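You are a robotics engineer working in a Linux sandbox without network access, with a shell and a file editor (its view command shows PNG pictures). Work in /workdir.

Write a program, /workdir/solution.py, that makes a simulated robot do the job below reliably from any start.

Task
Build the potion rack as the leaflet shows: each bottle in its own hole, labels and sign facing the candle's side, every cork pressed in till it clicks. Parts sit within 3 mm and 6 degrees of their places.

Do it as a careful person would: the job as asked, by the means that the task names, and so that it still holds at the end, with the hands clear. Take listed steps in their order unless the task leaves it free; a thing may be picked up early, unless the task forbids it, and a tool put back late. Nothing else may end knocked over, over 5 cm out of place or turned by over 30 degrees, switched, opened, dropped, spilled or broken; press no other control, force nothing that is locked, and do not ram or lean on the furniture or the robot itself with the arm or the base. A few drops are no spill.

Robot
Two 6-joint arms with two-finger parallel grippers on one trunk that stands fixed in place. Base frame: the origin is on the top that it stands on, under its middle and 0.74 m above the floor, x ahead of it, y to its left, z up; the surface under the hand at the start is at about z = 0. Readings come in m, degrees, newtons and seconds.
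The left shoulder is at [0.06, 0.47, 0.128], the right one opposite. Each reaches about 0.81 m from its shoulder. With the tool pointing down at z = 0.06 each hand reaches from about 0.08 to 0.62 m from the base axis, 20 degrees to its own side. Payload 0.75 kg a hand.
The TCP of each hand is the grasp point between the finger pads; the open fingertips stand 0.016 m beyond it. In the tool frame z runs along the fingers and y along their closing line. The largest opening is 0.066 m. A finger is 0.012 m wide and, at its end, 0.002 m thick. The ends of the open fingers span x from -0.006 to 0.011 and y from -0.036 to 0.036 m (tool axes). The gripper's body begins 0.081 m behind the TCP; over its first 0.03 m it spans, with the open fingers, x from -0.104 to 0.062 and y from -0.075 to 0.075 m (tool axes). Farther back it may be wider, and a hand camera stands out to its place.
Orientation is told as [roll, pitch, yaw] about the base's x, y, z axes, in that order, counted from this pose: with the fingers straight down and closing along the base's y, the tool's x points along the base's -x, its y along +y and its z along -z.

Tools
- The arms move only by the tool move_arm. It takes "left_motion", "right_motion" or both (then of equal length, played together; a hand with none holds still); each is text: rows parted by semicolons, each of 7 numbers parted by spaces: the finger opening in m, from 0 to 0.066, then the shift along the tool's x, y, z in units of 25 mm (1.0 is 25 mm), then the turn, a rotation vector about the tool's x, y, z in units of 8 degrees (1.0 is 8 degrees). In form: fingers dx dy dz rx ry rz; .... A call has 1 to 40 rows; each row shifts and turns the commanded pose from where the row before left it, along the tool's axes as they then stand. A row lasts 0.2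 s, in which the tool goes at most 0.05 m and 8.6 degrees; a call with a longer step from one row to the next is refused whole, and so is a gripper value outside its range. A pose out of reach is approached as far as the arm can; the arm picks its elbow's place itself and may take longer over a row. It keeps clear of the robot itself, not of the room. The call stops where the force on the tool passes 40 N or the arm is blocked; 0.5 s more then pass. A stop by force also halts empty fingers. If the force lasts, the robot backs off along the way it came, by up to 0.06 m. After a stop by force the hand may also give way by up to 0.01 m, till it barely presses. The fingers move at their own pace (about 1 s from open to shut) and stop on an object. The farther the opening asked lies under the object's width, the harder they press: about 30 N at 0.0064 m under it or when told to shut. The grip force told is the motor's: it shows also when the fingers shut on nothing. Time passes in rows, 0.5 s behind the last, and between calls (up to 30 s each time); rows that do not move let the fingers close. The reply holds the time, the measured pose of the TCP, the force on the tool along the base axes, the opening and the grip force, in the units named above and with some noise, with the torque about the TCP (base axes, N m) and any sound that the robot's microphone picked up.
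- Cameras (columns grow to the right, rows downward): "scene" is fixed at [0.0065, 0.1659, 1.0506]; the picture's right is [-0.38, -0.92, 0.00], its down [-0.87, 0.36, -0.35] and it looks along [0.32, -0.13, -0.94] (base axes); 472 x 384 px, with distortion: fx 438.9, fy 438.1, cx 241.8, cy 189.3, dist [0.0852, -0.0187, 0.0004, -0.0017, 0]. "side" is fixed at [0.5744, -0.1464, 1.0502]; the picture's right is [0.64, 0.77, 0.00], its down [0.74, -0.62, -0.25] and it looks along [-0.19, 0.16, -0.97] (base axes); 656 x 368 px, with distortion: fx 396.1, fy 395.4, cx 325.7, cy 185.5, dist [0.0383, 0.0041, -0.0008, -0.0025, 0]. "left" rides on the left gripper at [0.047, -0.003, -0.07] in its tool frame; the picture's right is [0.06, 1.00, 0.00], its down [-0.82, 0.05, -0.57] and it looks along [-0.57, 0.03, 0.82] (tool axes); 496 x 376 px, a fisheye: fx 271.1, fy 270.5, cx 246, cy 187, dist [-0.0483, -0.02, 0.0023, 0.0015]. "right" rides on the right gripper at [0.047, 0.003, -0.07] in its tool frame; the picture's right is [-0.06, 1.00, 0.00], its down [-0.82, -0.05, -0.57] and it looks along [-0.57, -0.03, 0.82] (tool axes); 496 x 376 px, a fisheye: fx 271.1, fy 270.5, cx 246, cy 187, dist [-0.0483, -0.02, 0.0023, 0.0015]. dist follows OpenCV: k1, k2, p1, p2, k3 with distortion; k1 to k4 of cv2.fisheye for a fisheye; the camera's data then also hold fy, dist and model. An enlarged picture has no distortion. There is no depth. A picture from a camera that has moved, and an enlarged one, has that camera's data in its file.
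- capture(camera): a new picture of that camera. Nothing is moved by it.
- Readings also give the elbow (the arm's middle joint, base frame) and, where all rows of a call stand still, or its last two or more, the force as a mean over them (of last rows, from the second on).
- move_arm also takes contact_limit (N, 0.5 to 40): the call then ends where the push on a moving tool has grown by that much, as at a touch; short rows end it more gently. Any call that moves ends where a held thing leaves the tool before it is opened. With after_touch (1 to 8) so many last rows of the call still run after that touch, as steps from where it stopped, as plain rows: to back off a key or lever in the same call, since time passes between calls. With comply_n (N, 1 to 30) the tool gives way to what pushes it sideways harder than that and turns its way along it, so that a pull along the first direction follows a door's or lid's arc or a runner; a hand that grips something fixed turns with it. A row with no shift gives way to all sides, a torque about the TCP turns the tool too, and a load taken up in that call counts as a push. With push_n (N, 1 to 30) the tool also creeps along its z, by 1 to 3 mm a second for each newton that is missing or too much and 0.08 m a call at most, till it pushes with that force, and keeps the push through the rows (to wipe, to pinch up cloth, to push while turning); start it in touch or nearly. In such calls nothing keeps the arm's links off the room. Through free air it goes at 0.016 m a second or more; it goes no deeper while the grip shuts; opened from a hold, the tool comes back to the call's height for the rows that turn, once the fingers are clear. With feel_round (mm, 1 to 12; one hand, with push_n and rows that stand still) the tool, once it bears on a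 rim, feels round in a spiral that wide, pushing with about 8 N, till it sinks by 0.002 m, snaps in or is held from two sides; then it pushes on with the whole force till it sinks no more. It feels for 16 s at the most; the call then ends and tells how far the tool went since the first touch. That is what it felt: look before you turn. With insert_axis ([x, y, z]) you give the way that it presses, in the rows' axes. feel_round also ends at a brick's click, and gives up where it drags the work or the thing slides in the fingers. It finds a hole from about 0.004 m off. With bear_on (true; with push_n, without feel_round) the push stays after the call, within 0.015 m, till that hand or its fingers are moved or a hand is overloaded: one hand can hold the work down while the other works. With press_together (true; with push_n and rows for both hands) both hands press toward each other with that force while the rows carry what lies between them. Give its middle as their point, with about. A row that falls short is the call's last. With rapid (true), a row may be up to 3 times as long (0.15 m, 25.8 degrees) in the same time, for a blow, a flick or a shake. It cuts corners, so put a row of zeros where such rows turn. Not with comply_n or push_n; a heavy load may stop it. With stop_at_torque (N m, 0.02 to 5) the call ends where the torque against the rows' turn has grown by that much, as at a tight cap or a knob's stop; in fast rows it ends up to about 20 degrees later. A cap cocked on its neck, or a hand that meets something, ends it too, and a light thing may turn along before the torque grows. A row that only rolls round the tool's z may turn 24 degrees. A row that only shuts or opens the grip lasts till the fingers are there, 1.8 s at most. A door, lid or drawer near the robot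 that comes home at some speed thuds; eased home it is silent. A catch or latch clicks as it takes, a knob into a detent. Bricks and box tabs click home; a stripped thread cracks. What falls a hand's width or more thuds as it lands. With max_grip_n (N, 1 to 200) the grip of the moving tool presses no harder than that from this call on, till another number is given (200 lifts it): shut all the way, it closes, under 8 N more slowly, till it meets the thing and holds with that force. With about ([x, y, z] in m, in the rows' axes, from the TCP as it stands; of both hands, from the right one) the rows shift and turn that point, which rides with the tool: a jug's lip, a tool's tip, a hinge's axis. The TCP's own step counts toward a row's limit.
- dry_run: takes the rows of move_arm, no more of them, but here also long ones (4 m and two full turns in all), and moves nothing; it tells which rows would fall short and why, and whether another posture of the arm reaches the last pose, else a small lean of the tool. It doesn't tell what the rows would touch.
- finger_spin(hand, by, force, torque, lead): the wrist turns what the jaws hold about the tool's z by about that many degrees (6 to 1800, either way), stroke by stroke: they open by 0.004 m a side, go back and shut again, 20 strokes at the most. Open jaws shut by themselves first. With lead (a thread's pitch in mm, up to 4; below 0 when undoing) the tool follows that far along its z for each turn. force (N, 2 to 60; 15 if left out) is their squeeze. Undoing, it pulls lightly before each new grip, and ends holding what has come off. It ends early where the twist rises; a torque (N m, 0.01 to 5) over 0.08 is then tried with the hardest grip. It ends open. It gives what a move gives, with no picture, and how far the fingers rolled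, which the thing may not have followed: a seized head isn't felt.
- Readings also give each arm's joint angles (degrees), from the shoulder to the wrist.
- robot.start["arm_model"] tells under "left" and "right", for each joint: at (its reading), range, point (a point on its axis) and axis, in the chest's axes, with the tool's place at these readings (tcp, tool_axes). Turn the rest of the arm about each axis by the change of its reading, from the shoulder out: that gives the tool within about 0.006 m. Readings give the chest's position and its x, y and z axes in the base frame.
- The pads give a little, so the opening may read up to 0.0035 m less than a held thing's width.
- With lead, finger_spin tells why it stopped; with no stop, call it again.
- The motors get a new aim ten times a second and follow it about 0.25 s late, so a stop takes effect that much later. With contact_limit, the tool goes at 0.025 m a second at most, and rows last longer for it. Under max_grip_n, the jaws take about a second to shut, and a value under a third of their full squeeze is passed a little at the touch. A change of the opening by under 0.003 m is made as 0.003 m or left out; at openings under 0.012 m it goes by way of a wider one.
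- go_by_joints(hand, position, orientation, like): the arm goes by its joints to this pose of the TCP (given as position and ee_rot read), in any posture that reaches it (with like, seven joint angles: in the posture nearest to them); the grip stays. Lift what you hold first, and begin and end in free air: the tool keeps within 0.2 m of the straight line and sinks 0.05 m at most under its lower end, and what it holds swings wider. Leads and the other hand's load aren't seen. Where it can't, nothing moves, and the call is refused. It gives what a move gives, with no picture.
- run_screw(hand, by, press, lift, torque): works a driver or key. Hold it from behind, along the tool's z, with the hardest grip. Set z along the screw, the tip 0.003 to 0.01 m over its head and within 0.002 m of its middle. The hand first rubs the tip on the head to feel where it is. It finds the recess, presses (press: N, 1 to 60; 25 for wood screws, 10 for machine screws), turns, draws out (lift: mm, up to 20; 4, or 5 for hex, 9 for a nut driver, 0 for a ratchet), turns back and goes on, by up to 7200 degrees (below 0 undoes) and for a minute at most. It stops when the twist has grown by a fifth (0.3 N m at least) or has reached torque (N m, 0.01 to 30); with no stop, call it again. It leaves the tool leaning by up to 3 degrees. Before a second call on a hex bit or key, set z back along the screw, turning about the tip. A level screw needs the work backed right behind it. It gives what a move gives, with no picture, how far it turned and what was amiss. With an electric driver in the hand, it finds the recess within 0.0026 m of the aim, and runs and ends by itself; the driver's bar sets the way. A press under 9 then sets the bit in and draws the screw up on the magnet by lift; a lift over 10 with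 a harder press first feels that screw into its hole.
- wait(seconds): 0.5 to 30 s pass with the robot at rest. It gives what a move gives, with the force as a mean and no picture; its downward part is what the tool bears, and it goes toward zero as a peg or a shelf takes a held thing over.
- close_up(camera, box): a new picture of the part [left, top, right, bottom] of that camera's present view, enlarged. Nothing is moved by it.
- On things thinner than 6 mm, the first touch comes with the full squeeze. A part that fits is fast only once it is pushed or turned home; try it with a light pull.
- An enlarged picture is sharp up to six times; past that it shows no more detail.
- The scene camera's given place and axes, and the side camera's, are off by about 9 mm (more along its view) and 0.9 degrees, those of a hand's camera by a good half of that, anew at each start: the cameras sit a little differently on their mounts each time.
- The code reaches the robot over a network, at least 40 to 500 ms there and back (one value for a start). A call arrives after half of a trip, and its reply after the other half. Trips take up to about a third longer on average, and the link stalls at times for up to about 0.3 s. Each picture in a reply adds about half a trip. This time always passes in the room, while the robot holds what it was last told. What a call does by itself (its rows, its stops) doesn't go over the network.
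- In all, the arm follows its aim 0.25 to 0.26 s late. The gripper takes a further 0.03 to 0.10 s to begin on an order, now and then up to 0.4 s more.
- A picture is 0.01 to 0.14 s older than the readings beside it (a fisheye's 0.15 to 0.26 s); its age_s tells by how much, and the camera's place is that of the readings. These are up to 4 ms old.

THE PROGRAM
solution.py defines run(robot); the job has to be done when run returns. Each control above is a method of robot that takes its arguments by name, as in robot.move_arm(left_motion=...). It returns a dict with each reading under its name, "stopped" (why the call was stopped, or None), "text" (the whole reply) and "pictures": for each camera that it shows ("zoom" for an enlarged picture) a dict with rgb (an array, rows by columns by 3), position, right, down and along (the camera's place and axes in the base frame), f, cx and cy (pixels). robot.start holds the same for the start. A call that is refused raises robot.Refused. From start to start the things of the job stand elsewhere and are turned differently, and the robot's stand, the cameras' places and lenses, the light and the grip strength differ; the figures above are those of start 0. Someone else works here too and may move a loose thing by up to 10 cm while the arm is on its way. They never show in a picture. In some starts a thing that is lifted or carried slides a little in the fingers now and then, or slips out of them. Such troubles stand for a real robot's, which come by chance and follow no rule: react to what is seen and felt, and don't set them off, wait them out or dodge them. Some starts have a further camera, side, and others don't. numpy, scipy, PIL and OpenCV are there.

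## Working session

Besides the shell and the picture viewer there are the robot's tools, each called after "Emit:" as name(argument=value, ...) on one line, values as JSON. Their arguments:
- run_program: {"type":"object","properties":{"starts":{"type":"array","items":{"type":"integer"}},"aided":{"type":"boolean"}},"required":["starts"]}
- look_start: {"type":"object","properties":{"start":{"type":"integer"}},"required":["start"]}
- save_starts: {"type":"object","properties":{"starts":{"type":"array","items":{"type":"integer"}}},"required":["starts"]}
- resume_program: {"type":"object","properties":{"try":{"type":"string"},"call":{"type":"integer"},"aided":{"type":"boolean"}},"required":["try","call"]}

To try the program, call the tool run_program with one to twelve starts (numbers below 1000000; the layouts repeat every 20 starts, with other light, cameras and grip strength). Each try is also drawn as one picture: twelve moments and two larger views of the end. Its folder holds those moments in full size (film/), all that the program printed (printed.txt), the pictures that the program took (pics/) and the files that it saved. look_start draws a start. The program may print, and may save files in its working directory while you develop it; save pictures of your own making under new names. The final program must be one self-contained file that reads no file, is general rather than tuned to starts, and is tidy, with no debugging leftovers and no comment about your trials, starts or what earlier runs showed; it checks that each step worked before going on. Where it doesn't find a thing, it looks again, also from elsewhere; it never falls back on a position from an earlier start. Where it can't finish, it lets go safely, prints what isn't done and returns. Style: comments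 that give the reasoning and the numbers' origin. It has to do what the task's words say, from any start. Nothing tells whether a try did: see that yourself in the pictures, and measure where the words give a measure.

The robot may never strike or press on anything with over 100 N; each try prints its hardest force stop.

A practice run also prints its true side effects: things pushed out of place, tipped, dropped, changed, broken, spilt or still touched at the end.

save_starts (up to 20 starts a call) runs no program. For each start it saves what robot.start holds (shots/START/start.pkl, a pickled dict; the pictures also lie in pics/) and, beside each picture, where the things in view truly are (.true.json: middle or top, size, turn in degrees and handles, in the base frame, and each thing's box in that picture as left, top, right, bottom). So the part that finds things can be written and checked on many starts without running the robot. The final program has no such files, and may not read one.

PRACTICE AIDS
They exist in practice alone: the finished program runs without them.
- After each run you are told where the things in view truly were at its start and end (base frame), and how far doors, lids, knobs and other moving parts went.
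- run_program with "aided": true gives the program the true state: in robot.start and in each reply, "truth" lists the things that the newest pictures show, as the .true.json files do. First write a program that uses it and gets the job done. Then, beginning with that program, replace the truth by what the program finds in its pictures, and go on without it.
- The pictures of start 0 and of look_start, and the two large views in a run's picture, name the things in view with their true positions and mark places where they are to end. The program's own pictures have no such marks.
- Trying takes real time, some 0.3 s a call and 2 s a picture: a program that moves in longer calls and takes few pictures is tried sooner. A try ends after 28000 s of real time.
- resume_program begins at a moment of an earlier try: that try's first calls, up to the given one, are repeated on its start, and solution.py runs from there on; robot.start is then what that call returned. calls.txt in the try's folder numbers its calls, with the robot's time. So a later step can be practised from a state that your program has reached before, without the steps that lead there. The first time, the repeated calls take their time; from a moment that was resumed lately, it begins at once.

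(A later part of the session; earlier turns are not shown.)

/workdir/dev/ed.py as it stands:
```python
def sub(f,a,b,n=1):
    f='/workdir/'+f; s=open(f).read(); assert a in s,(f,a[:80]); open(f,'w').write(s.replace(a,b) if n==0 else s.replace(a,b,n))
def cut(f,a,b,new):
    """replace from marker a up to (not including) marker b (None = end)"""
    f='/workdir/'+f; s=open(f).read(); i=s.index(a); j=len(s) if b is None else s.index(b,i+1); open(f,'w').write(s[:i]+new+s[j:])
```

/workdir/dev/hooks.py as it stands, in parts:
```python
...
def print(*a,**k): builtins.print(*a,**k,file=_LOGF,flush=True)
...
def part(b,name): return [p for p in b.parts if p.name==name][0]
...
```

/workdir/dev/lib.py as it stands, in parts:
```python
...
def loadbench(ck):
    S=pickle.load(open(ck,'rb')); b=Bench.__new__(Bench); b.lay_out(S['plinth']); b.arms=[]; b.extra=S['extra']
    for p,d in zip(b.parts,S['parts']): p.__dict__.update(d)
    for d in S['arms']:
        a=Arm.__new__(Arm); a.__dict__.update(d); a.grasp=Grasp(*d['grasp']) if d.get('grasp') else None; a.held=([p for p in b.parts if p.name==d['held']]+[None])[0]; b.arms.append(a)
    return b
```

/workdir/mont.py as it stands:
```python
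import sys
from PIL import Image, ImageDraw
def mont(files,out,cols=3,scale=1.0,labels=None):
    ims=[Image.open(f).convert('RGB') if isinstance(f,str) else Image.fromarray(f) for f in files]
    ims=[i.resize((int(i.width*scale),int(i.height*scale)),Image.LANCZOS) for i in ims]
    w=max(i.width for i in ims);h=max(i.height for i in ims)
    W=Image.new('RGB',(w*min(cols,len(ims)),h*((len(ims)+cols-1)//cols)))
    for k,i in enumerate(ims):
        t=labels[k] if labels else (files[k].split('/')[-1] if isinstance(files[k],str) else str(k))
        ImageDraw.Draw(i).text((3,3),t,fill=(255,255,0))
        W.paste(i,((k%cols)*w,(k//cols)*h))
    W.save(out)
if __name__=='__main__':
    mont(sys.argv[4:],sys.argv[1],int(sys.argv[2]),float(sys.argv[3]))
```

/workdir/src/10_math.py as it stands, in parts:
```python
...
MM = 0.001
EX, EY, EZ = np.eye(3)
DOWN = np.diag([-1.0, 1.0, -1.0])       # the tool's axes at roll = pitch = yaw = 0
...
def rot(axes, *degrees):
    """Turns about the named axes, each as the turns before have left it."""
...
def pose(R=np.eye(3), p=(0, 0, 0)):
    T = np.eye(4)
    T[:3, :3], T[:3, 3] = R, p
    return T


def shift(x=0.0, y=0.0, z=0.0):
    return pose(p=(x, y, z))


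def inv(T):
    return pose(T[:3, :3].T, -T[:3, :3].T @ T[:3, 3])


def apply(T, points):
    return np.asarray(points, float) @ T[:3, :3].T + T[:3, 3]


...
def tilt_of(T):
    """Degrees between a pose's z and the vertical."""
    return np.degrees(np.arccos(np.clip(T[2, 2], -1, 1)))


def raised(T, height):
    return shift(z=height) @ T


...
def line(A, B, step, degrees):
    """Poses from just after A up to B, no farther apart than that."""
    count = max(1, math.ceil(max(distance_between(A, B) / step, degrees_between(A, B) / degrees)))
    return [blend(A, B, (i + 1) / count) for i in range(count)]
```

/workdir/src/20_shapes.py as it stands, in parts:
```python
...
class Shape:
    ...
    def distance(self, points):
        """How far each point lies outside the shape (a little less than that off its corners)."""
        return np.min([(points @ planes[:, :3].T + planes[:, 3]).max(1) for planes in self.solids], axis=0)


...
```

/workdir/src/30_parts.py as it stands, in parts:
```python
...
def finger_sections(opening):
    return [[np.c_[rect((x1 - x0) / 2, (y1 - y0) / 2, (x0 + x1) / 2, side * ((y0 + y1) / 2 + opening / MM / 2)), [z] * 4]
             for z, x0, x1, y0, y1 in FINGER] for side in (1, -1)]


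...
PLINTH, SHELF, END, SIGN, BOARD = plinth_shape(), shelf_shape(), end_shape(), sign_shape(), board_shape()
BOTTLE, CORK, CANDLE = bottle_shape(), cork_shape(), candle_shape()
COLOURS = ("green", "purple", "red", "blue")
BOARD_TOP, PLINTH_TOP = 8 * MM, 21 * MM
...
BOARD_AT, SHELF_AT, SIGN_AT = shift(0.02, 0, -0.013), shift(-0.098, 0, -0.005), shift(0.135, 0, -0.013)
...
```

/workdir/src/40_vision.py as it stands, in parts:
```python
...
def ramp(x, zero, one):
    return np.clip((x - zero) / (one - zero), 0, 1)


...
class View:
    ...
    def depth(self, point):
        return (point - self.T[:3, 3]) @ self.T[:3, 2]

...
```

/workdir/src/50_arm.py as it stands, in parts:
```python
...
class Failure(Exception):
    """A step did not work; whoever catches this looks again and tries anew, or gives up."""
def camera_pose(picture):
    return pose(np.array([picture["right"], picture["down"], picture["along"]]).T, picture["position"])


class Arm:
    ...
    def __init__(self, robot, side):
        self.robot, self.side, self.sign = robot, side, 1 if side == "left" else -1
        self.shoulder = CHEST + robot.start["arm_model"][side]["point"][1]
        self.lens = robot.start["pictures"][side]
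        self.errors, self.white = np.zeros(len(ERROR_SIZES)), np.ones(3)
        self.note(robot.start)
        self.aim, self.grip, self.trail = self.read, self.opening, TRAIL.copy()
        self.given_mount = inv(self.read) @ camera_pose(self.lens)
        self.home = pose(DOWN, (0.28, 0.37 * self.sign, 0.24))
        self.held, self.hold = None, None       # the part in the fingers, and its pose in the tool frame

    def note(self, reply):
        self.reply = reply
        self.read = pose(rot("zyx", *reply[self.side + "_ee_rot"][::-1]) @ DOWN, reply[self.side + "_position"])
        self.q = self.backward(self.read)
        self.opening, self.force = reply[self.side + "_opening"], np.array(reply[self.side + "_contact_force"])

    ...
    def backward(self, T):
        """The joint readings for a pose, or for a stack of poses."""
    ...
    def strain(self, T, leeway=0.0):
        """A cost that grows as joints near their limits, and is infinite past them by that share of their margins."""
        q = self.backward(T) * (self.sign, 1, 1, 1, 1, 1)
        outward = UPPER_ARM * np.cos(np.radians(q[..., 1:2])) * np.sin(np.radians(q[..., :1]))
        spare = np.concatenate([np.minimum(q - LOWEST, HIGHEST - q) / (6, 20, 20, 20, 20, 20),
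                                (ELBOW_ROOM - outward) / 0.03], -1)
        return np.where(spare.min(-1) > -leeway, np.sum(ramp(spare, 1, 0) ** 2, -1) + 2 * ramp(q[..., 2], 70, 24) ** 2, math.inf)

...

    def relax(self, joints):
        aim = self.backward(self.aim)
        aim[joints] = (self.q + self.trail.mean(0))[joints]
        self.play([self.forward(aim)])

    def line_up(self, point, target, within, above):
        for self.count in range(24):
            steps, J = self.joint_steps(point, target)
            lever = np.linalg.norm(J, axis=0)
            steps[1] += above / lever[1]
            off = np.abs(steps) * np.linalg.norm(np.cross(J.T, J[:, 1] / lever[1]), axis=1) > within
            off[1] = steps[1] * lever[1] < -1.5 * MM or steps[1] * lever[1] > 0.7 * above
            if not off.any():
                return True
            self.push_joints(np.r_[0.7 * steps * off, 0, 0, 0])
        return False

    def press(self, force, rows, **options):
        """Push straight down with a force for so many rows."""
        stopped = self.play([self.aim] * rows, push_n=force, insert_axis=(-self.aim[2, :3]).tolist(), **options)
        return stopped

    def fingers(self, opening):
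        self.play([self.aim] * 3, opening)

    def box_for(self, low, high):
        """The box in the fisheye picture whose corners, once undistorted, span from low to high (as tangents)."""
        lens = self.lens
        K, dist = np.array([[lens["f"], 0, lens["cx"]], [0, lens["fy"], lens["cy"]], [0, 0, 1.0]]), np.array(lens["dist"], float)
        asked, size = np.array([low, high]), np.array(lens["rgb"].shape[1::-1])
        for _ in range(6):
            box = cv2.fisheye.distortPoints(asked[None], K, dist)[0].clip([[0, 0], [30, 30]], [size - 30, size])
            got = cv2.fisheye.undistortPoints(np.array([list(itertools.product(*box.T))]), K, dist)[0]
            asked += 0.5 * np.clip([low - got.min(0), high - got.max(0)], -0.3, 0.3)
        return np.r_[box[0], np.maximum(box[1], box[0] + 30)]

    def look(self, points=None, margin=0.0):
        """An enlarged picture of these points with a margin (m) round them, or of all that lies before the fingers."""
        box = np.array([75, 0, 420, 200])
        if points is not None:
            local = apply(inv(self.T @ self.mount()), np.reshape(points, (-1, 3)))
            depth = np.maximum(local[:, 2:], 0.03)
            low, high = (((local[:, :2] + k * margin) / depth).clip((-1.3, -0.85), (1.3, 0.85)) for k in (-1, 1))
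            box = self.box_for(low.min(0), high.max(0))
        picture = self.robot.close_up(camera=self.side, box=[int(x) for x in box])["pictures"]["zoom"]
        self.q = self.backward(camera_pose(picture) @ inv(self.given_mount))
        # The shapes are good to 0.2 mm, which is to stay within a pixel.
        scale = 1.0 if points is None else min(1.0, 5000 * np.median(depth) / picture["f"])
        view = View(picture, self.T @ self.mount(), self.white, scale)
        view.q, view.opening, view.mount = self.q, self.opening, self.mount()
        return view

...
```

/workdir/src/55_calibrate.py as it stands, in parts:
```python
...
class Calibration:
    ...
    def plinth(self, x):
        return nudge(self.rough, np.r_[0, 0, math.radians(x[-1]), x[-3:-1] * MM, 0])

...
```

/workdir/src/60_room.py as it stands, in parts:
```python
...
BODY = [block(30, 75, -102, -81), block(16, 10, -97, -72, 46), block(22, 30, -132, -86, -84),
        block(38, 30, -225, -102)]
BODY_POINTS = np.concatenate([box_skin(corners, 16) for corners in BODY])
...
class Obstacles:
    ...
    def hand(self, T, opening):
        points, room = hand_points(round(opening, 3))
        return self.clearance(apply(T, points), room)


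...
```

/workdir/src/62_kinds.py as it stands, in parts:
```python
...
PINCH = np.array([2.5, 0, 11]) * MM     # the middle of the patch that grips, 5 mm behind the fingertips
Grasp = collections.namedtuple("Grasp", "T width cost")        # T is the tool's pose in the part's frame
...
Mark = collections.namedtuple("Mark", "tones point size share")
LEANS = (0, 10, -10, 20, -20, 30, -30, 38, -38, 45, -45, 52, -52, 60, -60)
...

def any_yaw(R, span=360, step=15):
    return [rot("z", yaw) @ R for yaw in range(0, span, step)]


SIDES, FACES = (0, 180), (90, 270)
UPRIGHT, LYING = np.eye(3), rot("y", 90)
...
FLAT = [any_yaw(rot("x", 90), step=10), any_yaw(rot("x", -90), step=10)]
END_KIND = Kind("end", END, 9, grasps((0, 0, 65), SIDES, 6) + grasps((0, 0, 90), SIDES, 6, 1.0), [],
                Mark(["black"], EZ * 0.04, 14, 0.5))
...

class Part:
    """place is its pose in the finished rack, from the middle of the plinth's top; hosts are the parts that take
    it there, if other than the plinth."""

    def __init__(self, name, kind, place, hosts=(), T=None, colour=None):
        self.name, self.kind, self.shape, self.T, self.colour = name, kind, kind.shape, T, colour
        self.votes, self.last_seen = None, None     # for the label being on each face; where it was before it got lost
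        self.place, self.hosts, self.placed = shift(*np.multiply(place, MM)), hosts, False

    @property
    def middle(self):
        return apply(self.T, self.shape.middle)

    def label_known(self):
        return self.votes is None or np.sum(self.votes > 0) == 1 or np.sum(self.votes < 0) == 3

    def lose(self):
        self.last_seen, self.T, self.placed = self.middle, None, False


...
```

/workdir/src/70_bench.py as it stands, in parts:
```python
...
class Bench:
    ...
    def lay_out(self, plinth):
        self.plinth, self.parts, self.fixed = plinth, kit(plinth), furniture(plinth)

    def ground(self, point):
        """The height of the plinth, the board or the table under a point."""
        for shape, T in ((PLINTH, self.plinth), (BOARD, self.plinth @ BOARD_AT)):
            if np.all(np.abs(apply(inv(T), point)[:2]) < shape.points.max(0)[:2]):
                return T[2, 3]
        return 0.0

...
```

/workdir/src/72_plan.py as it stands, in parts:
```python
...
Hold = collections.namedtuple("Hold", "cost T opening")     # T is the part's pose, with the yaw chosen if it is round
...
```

```bash
cd /workdir/dev && python - <<'E'
from ed import *
# ---- arm
sub('src/50_arm.py','''        box = np.array([75, 0, 420, 200])
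''','''        self.note(self.robot.wait(seconds=0.5))         # the joints creep, so the readings must be fresh
        box = np.array([75, 0, 420, 200])
''')
sub('src/50_arm.py','''        self.q = self.backward(camera_pose(picture) @ inv(self.given_mount))
''','''        # The picture's axes are told more finely than the tool's, but its place has another bias than the tool's.
        self.q = self.backward(pose((camera_pose(picture) @ inv(self.given_mount))[:3, :3], self.read[:3, 3]))
''')
cut('src/50_arm.py','    def relax(','    def line_up','')
cut('src/50_arm.py','    def press(','    def fingers','')
sub('src/50_arm.py','''        self.held, self.hold = None, None       # the part in the fingers, and its pose in the tool frame
''','''        self.held = self.grasp = self.hold = None       # the part in the fingers, how it was taken, its pose there
        self.witnessing = None          # while this camera watches the other hand: from this arm's frame to that one's
''')
sub('src/50_arm.py','''    def box_for(''','''    def grips(self, width):
        """Whether something that wide is between the shut fingers; the pads give by 1 to 2 mm."""
        return abs(self.opening - width + 1.2 * MM) < min(3 * MM, 0.45 * width)

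    def box_for(''')
# ---- kinds
cut('src/62_kinds.py','LEANS = ','def any_yaw','''LEANS = np.array([0, 10, -10, 20, -20, 30, -30, 38, -38, 45, -45, 52, -52, 60, -60])
LEVEL = np.array([75, -75, 90, -90, 105, -105])         # for a part that lies
OVER = np.array([120, -120, 135, -135, 145, -145])      # for one that stands on its head


def grasps(point, yaws, width, leans, cost=0.0, back=0.0):
    """Grasps at a point (mm), closing along the part's y turned by each yaw, and leaning about that line. The
    fingers stay back by so many mm from their usual depth."""
    turns = [rot("zy", yaw, lean) @ DOWN for yaw in yaws for lean in leans]
    return [Grasp(pose(R, np.multiply(point, MM) - R @ (PINCH + back * MM * EZ)), width * MM, cost) for R in turns]


class Kind:
    """entry is how far above its place (mm) a part first meets what takes it, and rests are the ways in which it
    can be at rest, each at several yaws. The shape is the same after each of so many turns about its z."""

    def __init__(self, name, shape, entry, ways, rests, mark, turns):
        self.name, self.shape, self.entry, self.rests, self.mark = name, shape, entry * MM, rests, mark
        self.grasps = [g for g in ways if shape.distance(apply(g.T, BODY_POINTS)).min() > 8 * MM]
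        self.turns = np.array([pose(rot("z", 360 * i / turns)) for i in range(turns)])
        self.round, self.flat = turns > 4, np.ptp(shape.points, axis=0)[:2].min() < 0.01
        points = np.r_[shape.edges[:, :3], (shape.edges[:, :3] + shape.edges[:, 3:6]) / 2]
        self.skin = points[np.unique((points / 0.005).round(), axis=0, return_index=True)[1]]


''')
cut('src/62_kinds.py','END_KIND = ','class Part','''END_KIND = Kind("end", END, 9, grasps((0, 0, 65), SIDES, 6, LEANS) + grasps((0, 0, 90), SIDES, 6, LEANS, 1.0), [],
                Mark(["black"], EZ * 0.04, 14, 0.5), 2)
SHELF_KIND = Kind("shelf", SHELF, 96, grasps((0, 0, 1), SIDES, 15, LEANS[:7]), [any_yaw(UPRIGHT, 180, 6)],
                  Mark(["orange"], SHELF.middle, 50, 0.5), 2)
SIGN_KIND = Kind("sign", SIGN, 22, grasps((0, 0, 24), FACES, 4, LEANS), [], Mark(["purple"], SIGN.middle, 40, 0.4), 2)
BOTTLE_KIND = Kind("bottle", BOTTLE, 22, grasps((0, 0, 42), SIDES + FACES, 30, np.r_[LEANS, LEVEL]),
                   [any_yaw(UPRIGHT, 90), any_yaw(LYING)], Mark(COLOURS, EZ * 0.04, 12, 0.05), 4)
CORK_KIND = Kind("cork", CORK, 8, grasps((0, 0, 15), [0], 19, LEANS) + grasps((0, 0, 13), [0], 19, LEVEL)
                 + grasps((0, 0, 9), [0], 19, OVER, back=0.5), [[UPRIGHT], [rot("y", 180)], any_yaw(LYING, step=30)],
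                 Mark(["tan"], CORK.middle, 7, 0.5), 24)
CANDLE_KIND = Kind("candle", CANDLE, 8, grasps((0, 0, 32), [0], 16, np.r_[LEANS, LEVEL], back=1.5),
                   [[UPRIGHT], any_yaw(LYING)], Mark(["flame"], EZ * 0.051, 4, 0.02), 24)


''')
# ---- plan
cut('src/72_plan.py','Hold = ',None,'''Hold = collections.namedtuple("Hold", "cost T opening")     # T is the part's pose, with the turn chosen if there are several
Move = collections.namedtuple("Move", "arm grasp start end final")
HOVER = 0.028           # how high above the mouth of its place a part is brought, with room for the arm's sag
MOVE_COST = 3.0         # as against the costs of a strained arm, a leaning tool or a tight fit, which reach about 3 each
HAND_CORNERS = np.concatenate(BODY + [sections[-1] for sections in finger_sections(0.02)]) * MM


def standoff(part, grasp):
    """How far back along the tool's z the fingertips are clear of the part, with 2 cm to spare."""
    points = apply(inv(grasp.T), part.kind.skin)
    return 0.036 - points[np.abs(points[:, 0]) < 0.035, 2].min()


class Stand:
    """A part at one pose, or at several that look alike, and what it costs to hold it there in each of some ways
    (arm, grasp). The part leaves or comes upright by rise, and the hand along its own z. The costs begin as lower
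    bounds, and take in the obstacles when hold is asked."""

    def __init__(self, part, poses, ways, obstacles, rise=0.03, lean_cost=6):
        self.part, self.poses, self.ways, self.obstacles, self.rise = part, poses, ways, obstacles, rise
        self.rough, self.holds = [], {}
        floor = apply(poses[0], part.shape.points)[:, 2].min()
        for arm, own in itertools.groupby(ways, lambda way: way[0]):
            tools = poses @ np.array([grasp.T for _, grasp in own])[:, None]
            reach = np.maximum(arm.strain(shift(z=rise) @ tools), arm.strain(tools @ shift(z=-0.05)))
            # The fingers must close level on the part, or they would roll it.
            cost = arm.strain(tools) + 0.8 * reach + lean_cost * (1 + tools[..., 2, 2]) + 6 * np.abs(tools[..., 2, 1])
            lowest = (tools[..., 2, :3] @ HAND_CORNERS.T).min(-1) + tools[..., 2, 3]
            self.rough += list(np.where(lowest > min(floor, BOARD_TOP), cost, math.inf))
        self.costs = np.min(self.rough, 1)

    def hold(self, way):
        if way not in self.holds:
            grasp, best = self.ways[way][1], Hold(math.inf, None, None)
            for k, play in itertools.product(np.argsort(self.rough[way]), (16 * MM, 9 * MM)):
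                cost, opening = self.rough[way][k] + 0.5 * (play < 0.01), min(grasp.width + play, 0.066)
                if cost < best.cost:
                    cost += self.crowding(self.poses[k] @ grasp.T, grasp, opening)
                    best = Hold(cost, self.poses[k], opening) if cost < best.cost else best
            self.holds[way], self.costs[way] = best, best.cost
        return self.holds[way]

    def crowding(self, tool, grasp, opening):
        back, least = standoff(self.part, grasp), math.inf
        for T in (tool, tool @ shift(z=-back / 2), tool @ shift(z=-back), raised(tool, self.rise)):
            least = min(least, self.obstacles.hand(T, opening))
            if least < 0:
                return math.inf
        return 3 * ramp(least, 5 * MM, 0) ** 2


def stages(bench, part, ways, obstacles):
    """Stands on free spots of the board, where a part can be set down to be taken anew."""
    spots = apply(bench.plinth @ BOARD_AT, [(x, y, 0) for x in np.arange(-0.12, 0.1, 0.015) for y in np.arange(-0.27, 0.28, 0.015)])
    things = [(PLINTH, bench.plinth), bench.fixed[1]] + bench.things(part)
    room = np.min([shape.distance(apply(inv(T), spots)) for shape, T in things], 0) - part.shape.radius
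    stands = []
    for x, y in ((-0.1, 0), (-0.07, 0.15), (-0.07, -0.15), (0, 0.23), (0, -0.23), (-0.1, 0.26), (-0.1, -0.26)):
        worth = np.minimum(room, 0.04) - 0.25 * np.linalg.norm(spots - apply(bench.plinth, (x, y, 0)), axis=1)
        for R in sum(part.kind.rests, []) if room[worth.argmax()] > 0.003 else []:
            foot = np.r_[(R @ part.shape.middle)[:2], (part.shape.points @ R[2]).min()]
            stands.append(Stand(part, pose(R, spots[worth.argmax()] - foot) @ part.kind.turns, ways, obstacles))
    return stands


def cheapest_chain(start, goal, between, may_finish):
    """The cheapest moves from start to goal, three at most, as (cost, [(stand, way, stand), ...])."""
    stands, extra = [start] + between, MOVE_COST + np.array([grasp.cost for _, grasp in start.ways])
    barred = np.array([0 if may_finish(stand) else math.inf for stand in stands])
    while True:
        costs, to_go, layers = np.array([stand.costs for stand in stands]), None, []
        for _ in range(3):
            arrive = goal.costs[None] if to_go is None else costs[1:] + to_go[1:, None]
            leave = costs + extra + arrive.min(0, initial=math.inf) + (barred[:, None] if to_go is None else 0)
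            to_go = leave.min(1)
            layers.append((to_go[0], leave, arrive))
        count = int(np.argmin([layer[0] for layer in layers]))
        if math.isinf(layers[count][0]):
            return math.inf, []
        at, chain = 0, []
        for i in range(count, -1, -1):
            way = layers[i][1][at].argmin()
            after = layers[i][2][:, way].argmin() + 1
            chain.append((stands[at], way, stands[after] if i else goal))
            at = after
        unsure = [(stand, way) for a, way, b in chain for stand in (a, b) if way not in stand.holds]
        if not unsure:
            return layers[count][0], chain
        unsure[0][0].hold(unsure[0][1])


def next_move(bench, part):
    """The first move of the cheapest way to bring a part to its place."""
    kind, obstacles = part.kind, bench.obstacles(None, part)
    ways = [(arm, grasp) for arm in bench.arms for grasp in kind.grasps]
    faced = kind in (BOTTLE_KIND, SIGN_KIND)
    start = Stand(part, part.T @ kind.turns[:None if kind.round else 1], ways, obstacles)
    goal = Stand(part, bench.plinth @ part.place @ kind.turns[:1 if faced else None], ways, obstacles, kind.entry + HOVER, 15)

    def may_finish(stand):
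        """A stand's turns ignore where a part's face is, which only an upright part can make up for."""
        return part.label_known() if stand is start else not faced or tilt_of(stand.poses[0]) < 1

    cost, chain = cheapest_chain(start, goal, [], may_finish)
    if cost > 2 * MOVE_COST:
        cost, chain = cheapest_chain(start, goal, stages(bench, part, ways, obstacles), may_finish)
    if not chain:
        raise Failure("no hand can bring the " + part.name + " to its place")
    print('plan', part.name, round(cost, 2), [(ways[w][0].side, Rotation.from_matrix(ways[w][1].T[:3,:3]@DOWN).as_euler('ZXY',degrees=True).round()[::2].tolist(), round(a.hold(w).cost, 1), round(b.hold(w).cost, 1), (b.hold(w).T[:3, 3] * 1000).round().tolist(), round(tilt_of(b.hold(w).T))) for a, w, b in chain])
    _, way, end = chain[0]
    return Move(*ways[way], start.hold(way), end.hold(way), end is goal)
''')
E
cat > r3.py <<'E'
from lib import *
import time
# plan every layout from the truth, with the rack built up step by step
base=loadbench('/workdir/runs/039_start16/ck_found.pkl')
for s in map(int,sys.argv[1:]):
    tr={}
    for f in glob.glob('/workdir/shots/%d/pics/*.true.json'%s):
        t=json.load(open(f)); t=t if isinstance(t,list) else t.get('things',t)
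        for x in t: tr[x['name'],tuple(x['centre'])]=x
    tr=list(tr.values()); c=[t for t in tr if 'plinth' in t['name']][0]['centre']
    b=Bench.__new__(Bench); b.lay_out(shift(c[0],c[1],.021)); b.arms=base.arms
    for a in b.arms: a.errors=0*a.errors
    rng=np.random.default_rng(s); cols=list(rng.permutation(4))
    corks=sorted([t for t in tr if 'cork' in t['name']],key=lambda t:-t['centre'][1])
    def P(t,k):
        R=rot('z',t['yaw']+90) if t['tilt']<45 else rot('y',180) if t['tilt']>135 else rot('z',rng.uniform(0,360))@LYING@rot('z',90*rng.integers(4))
        p=np.array(t['centre']); p[2]=b.ground(p); return pose(R,p-np.r_[(R@k.shape.middle)[:2],(k.shape.points@R[2]).min()])
    for i,t in enumerate([t for t in tr if 'bottle' in t['name']]): b.parts[3+cols[i]].T=P(t,BOTTLE_KIND)
    for i,t in enumerate(corks): b.parts[7+i].T=P(t,CORK_KIND)
    b.parts[12].T=P([t for t in tr if 'candle' in t['name']][0],CANDLE_KIND)
    out=[]; t0=time.time(); import builtins; pr=builtins.print
    for p in b.parts:
        msg=[]; globals()['print']=lambda *a: msg.append(a); import lib; lib.print=lambda *a: msg.append(a)
        try:
            for k in range(5):
                m=next_move(b,p); p.T=m.end.T
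                if m.final: break
            out.append('%s%s'%(p.name[:2],'/'.join('%.0f'%a[2] for a in msg)))
        except Failure as e: out.append(p.name[:2]+'FAIL')
        if len(sys.argv)==2: [pr(*a) for a in msg]
        p.T=b.plinth@p.place; p.placed=True
    pr(s,' '.join(out),round(time.time()-t0))
E
python r3.py 16; python r3.py $(seq 0 19)
```

```text
plan right end 3.0 [('right', [-0.0, 0.0], np.float64(0.0), np.float64(0.0), [347.0, -112.0, 12.0], 0)]
plan left end 3.09 [('left', [-0.0, 0.0], np.float64(0.0), np.float64(0.1), [347.0, 82.0, 12.0], 0)]
plan shelf 4.78 [('right', [-0.0, 10.0], np.float64(0.6), np.float64(1.2), [347.0, -15.0, 39.0], 0)]
plan green bottle 5.21 [('right', [-90.0, 20.0], np.float64(0.4), np.float64(1.8), [347.0, 54.0, 21.0], 0)]
plan purple bottle 3.72 [('left', [90.0, 10.0], np.float64(0.1), np.float64(0.6), [347.0, 8.0, 21.0], 0)]
plan red bottle 3.4 [('right', [-90.0, 10.0], np.float64(0.1), np.float64(0.3), [347.0, -38.0, 21.0], 0)]
plan blue bottle 6.37 [('left', [180.0, -10.0], np.float64(0.1), np.float64(0.1), [235.0, -15.0, 8.0], 0), ('right', [-90.0, 0.0], np.float64(0.1), np.float64(0.0), [347.0, -84.0, 21.0], 0)]
plan blue bottle 3.13 [('right', [-90.0, 0.0], np.float64(0.1), np.float64(0.0), [347.0, -84.0, 21.0], 0)]
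plan cork of the green bottle 18.42 [('left', [-0.0, -145.0], np.float64(1.5), np.float64(4.2), [235.0, -5.0, 17.0], 90), ('right', [-0.0, 38.0], np.float64(3.5), np.float64(3.2), [347.0, 54.0, 79.0], 0)]
plan cork of the green bottle 9.73 [('right', [-0.0, 38.0], np.float64(3.5), np.float64(3.2), [347.0, 54.0, 79.0], 0)]
plan cork of the purple bottle 3.87 [('left', [-0.0, 10.0], np.float64(0.1), np.float64(0.8), [347.0, 8.0, 79.0], 0)]
plan cork of the red bottle 3.45 [('right', [-0.0, -10.0], np.float64(0.1), np.float64(0.4), [347.0, -38.0, 79.0], 0)]
plan cork of the blue bottle 3.13 [('right', [-0.0, 0.0], np.float64(0.0), np.float64(0.1), [347.0, -84.0, 79.0], 0)]
plan sign 6.36 [('right', [-90.0, 20.0], np.float64(2.2), np.float64(1.2), [347.0, -15.0, 113.0], 0)]
plan candle 4.27 [('right', [-0.0, -20.0], np.float64(0.4), np.float64(0.9), [306.0, -77.0, 13.0], 0)]
16 ri3 le3 sh5 gr5 pu4 re3 bl6/3 co18/10 co4 co3 co3 si6 ca4 1
0 ri3 le3 sh5 gr7/4 pu4 re5 bl4 co3 co4 co3 co3 si6 ca4 1
1 ri3 le3 sh5 gr8/3 pu4 re5 bl7/3 co3 co4 co4 co3 si6 ca13/4 3
2 ri3 le3 sh4 gr4 pu6 re3 bl8/4 co4 co4 co3 co3 si4 ca5 1
3 ri3 le3 sh5 gr5 pu4 re3 bl7/3 co3 co6 co4 co3 si6 ca4 1
4 ri3 le4 sh4 gr4 pu6 re10/3 bl7/3 co4 co5 co3 co3 si5 ca4 1
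5 ri3 le3 sh5 gr6/3 pu14/11/4 re5 bl6/3 co3 co4 co3 co4 si6 ca4 2
6 ri3 le3 sh5 gr13/10 pu4 re3 bl8 co3 co4 co3 co3 si6 ca4 1
7 ri3 le3 sh5 gr3 pu4 re3 bl3 co3 co4 co4 co3 si6 ca4 1
8 ri3 le3 sh5 gr6/3 pu4 re5 bl14/10/3 co3 co4 co3 co3 si6 ca4 2
9 ri3 le3 sh4 gr4 pu8 re8/4 bl7 co4 co4 co3 co3 si4 ca5 1
10 ri3 le4 sh4 gr4 pu8/3 re7/3 bl3 co4 co5 co3 co3 si5 ca4 1
11 ri3 le3 sh5 gr6 pu4 re3 bl6/3 co3 co4 co3 co3 si6 ca4 0
12 ri3 le3 sh4 gr7/5 pu13/10/3 re3 bl13/10/3 co4 co4 co3 co3 si4 ca5 4
13 ri3 le3 sh5 gr6 pu4 re4 bl6/3 co3 co4 co4 co3 si6 ca4 1
14 ri3 le3 sh5 gr3 pu14/11/5 re5 bl3 co4 co4 co4 co3 si6 ca4 2
15 ri3 le3 sh5 gr13/3 pu9/4 re3 bl7/3 co3 co4 co3 co3 si6 ca4 1
16 ri3 le3 sh5 gr5 pu4 re3 bl6/3 co18/10 co4 co3 co3 si6 ca4 1
17 ri3 le3 sh5 gr3 pu4 re7/4 bl3 co3 co4 co3 co3 si6 ca4 1
18 ri3 le3 sh5 gr4 pu4 re7/3 bl3 co3 co4 co3 co3 si6 ca4 1
19 ri3 le3 sh4 gr3 pu3 re3 bl11/4 co4 co4 co3 co3 si4 ca12/5 2
```

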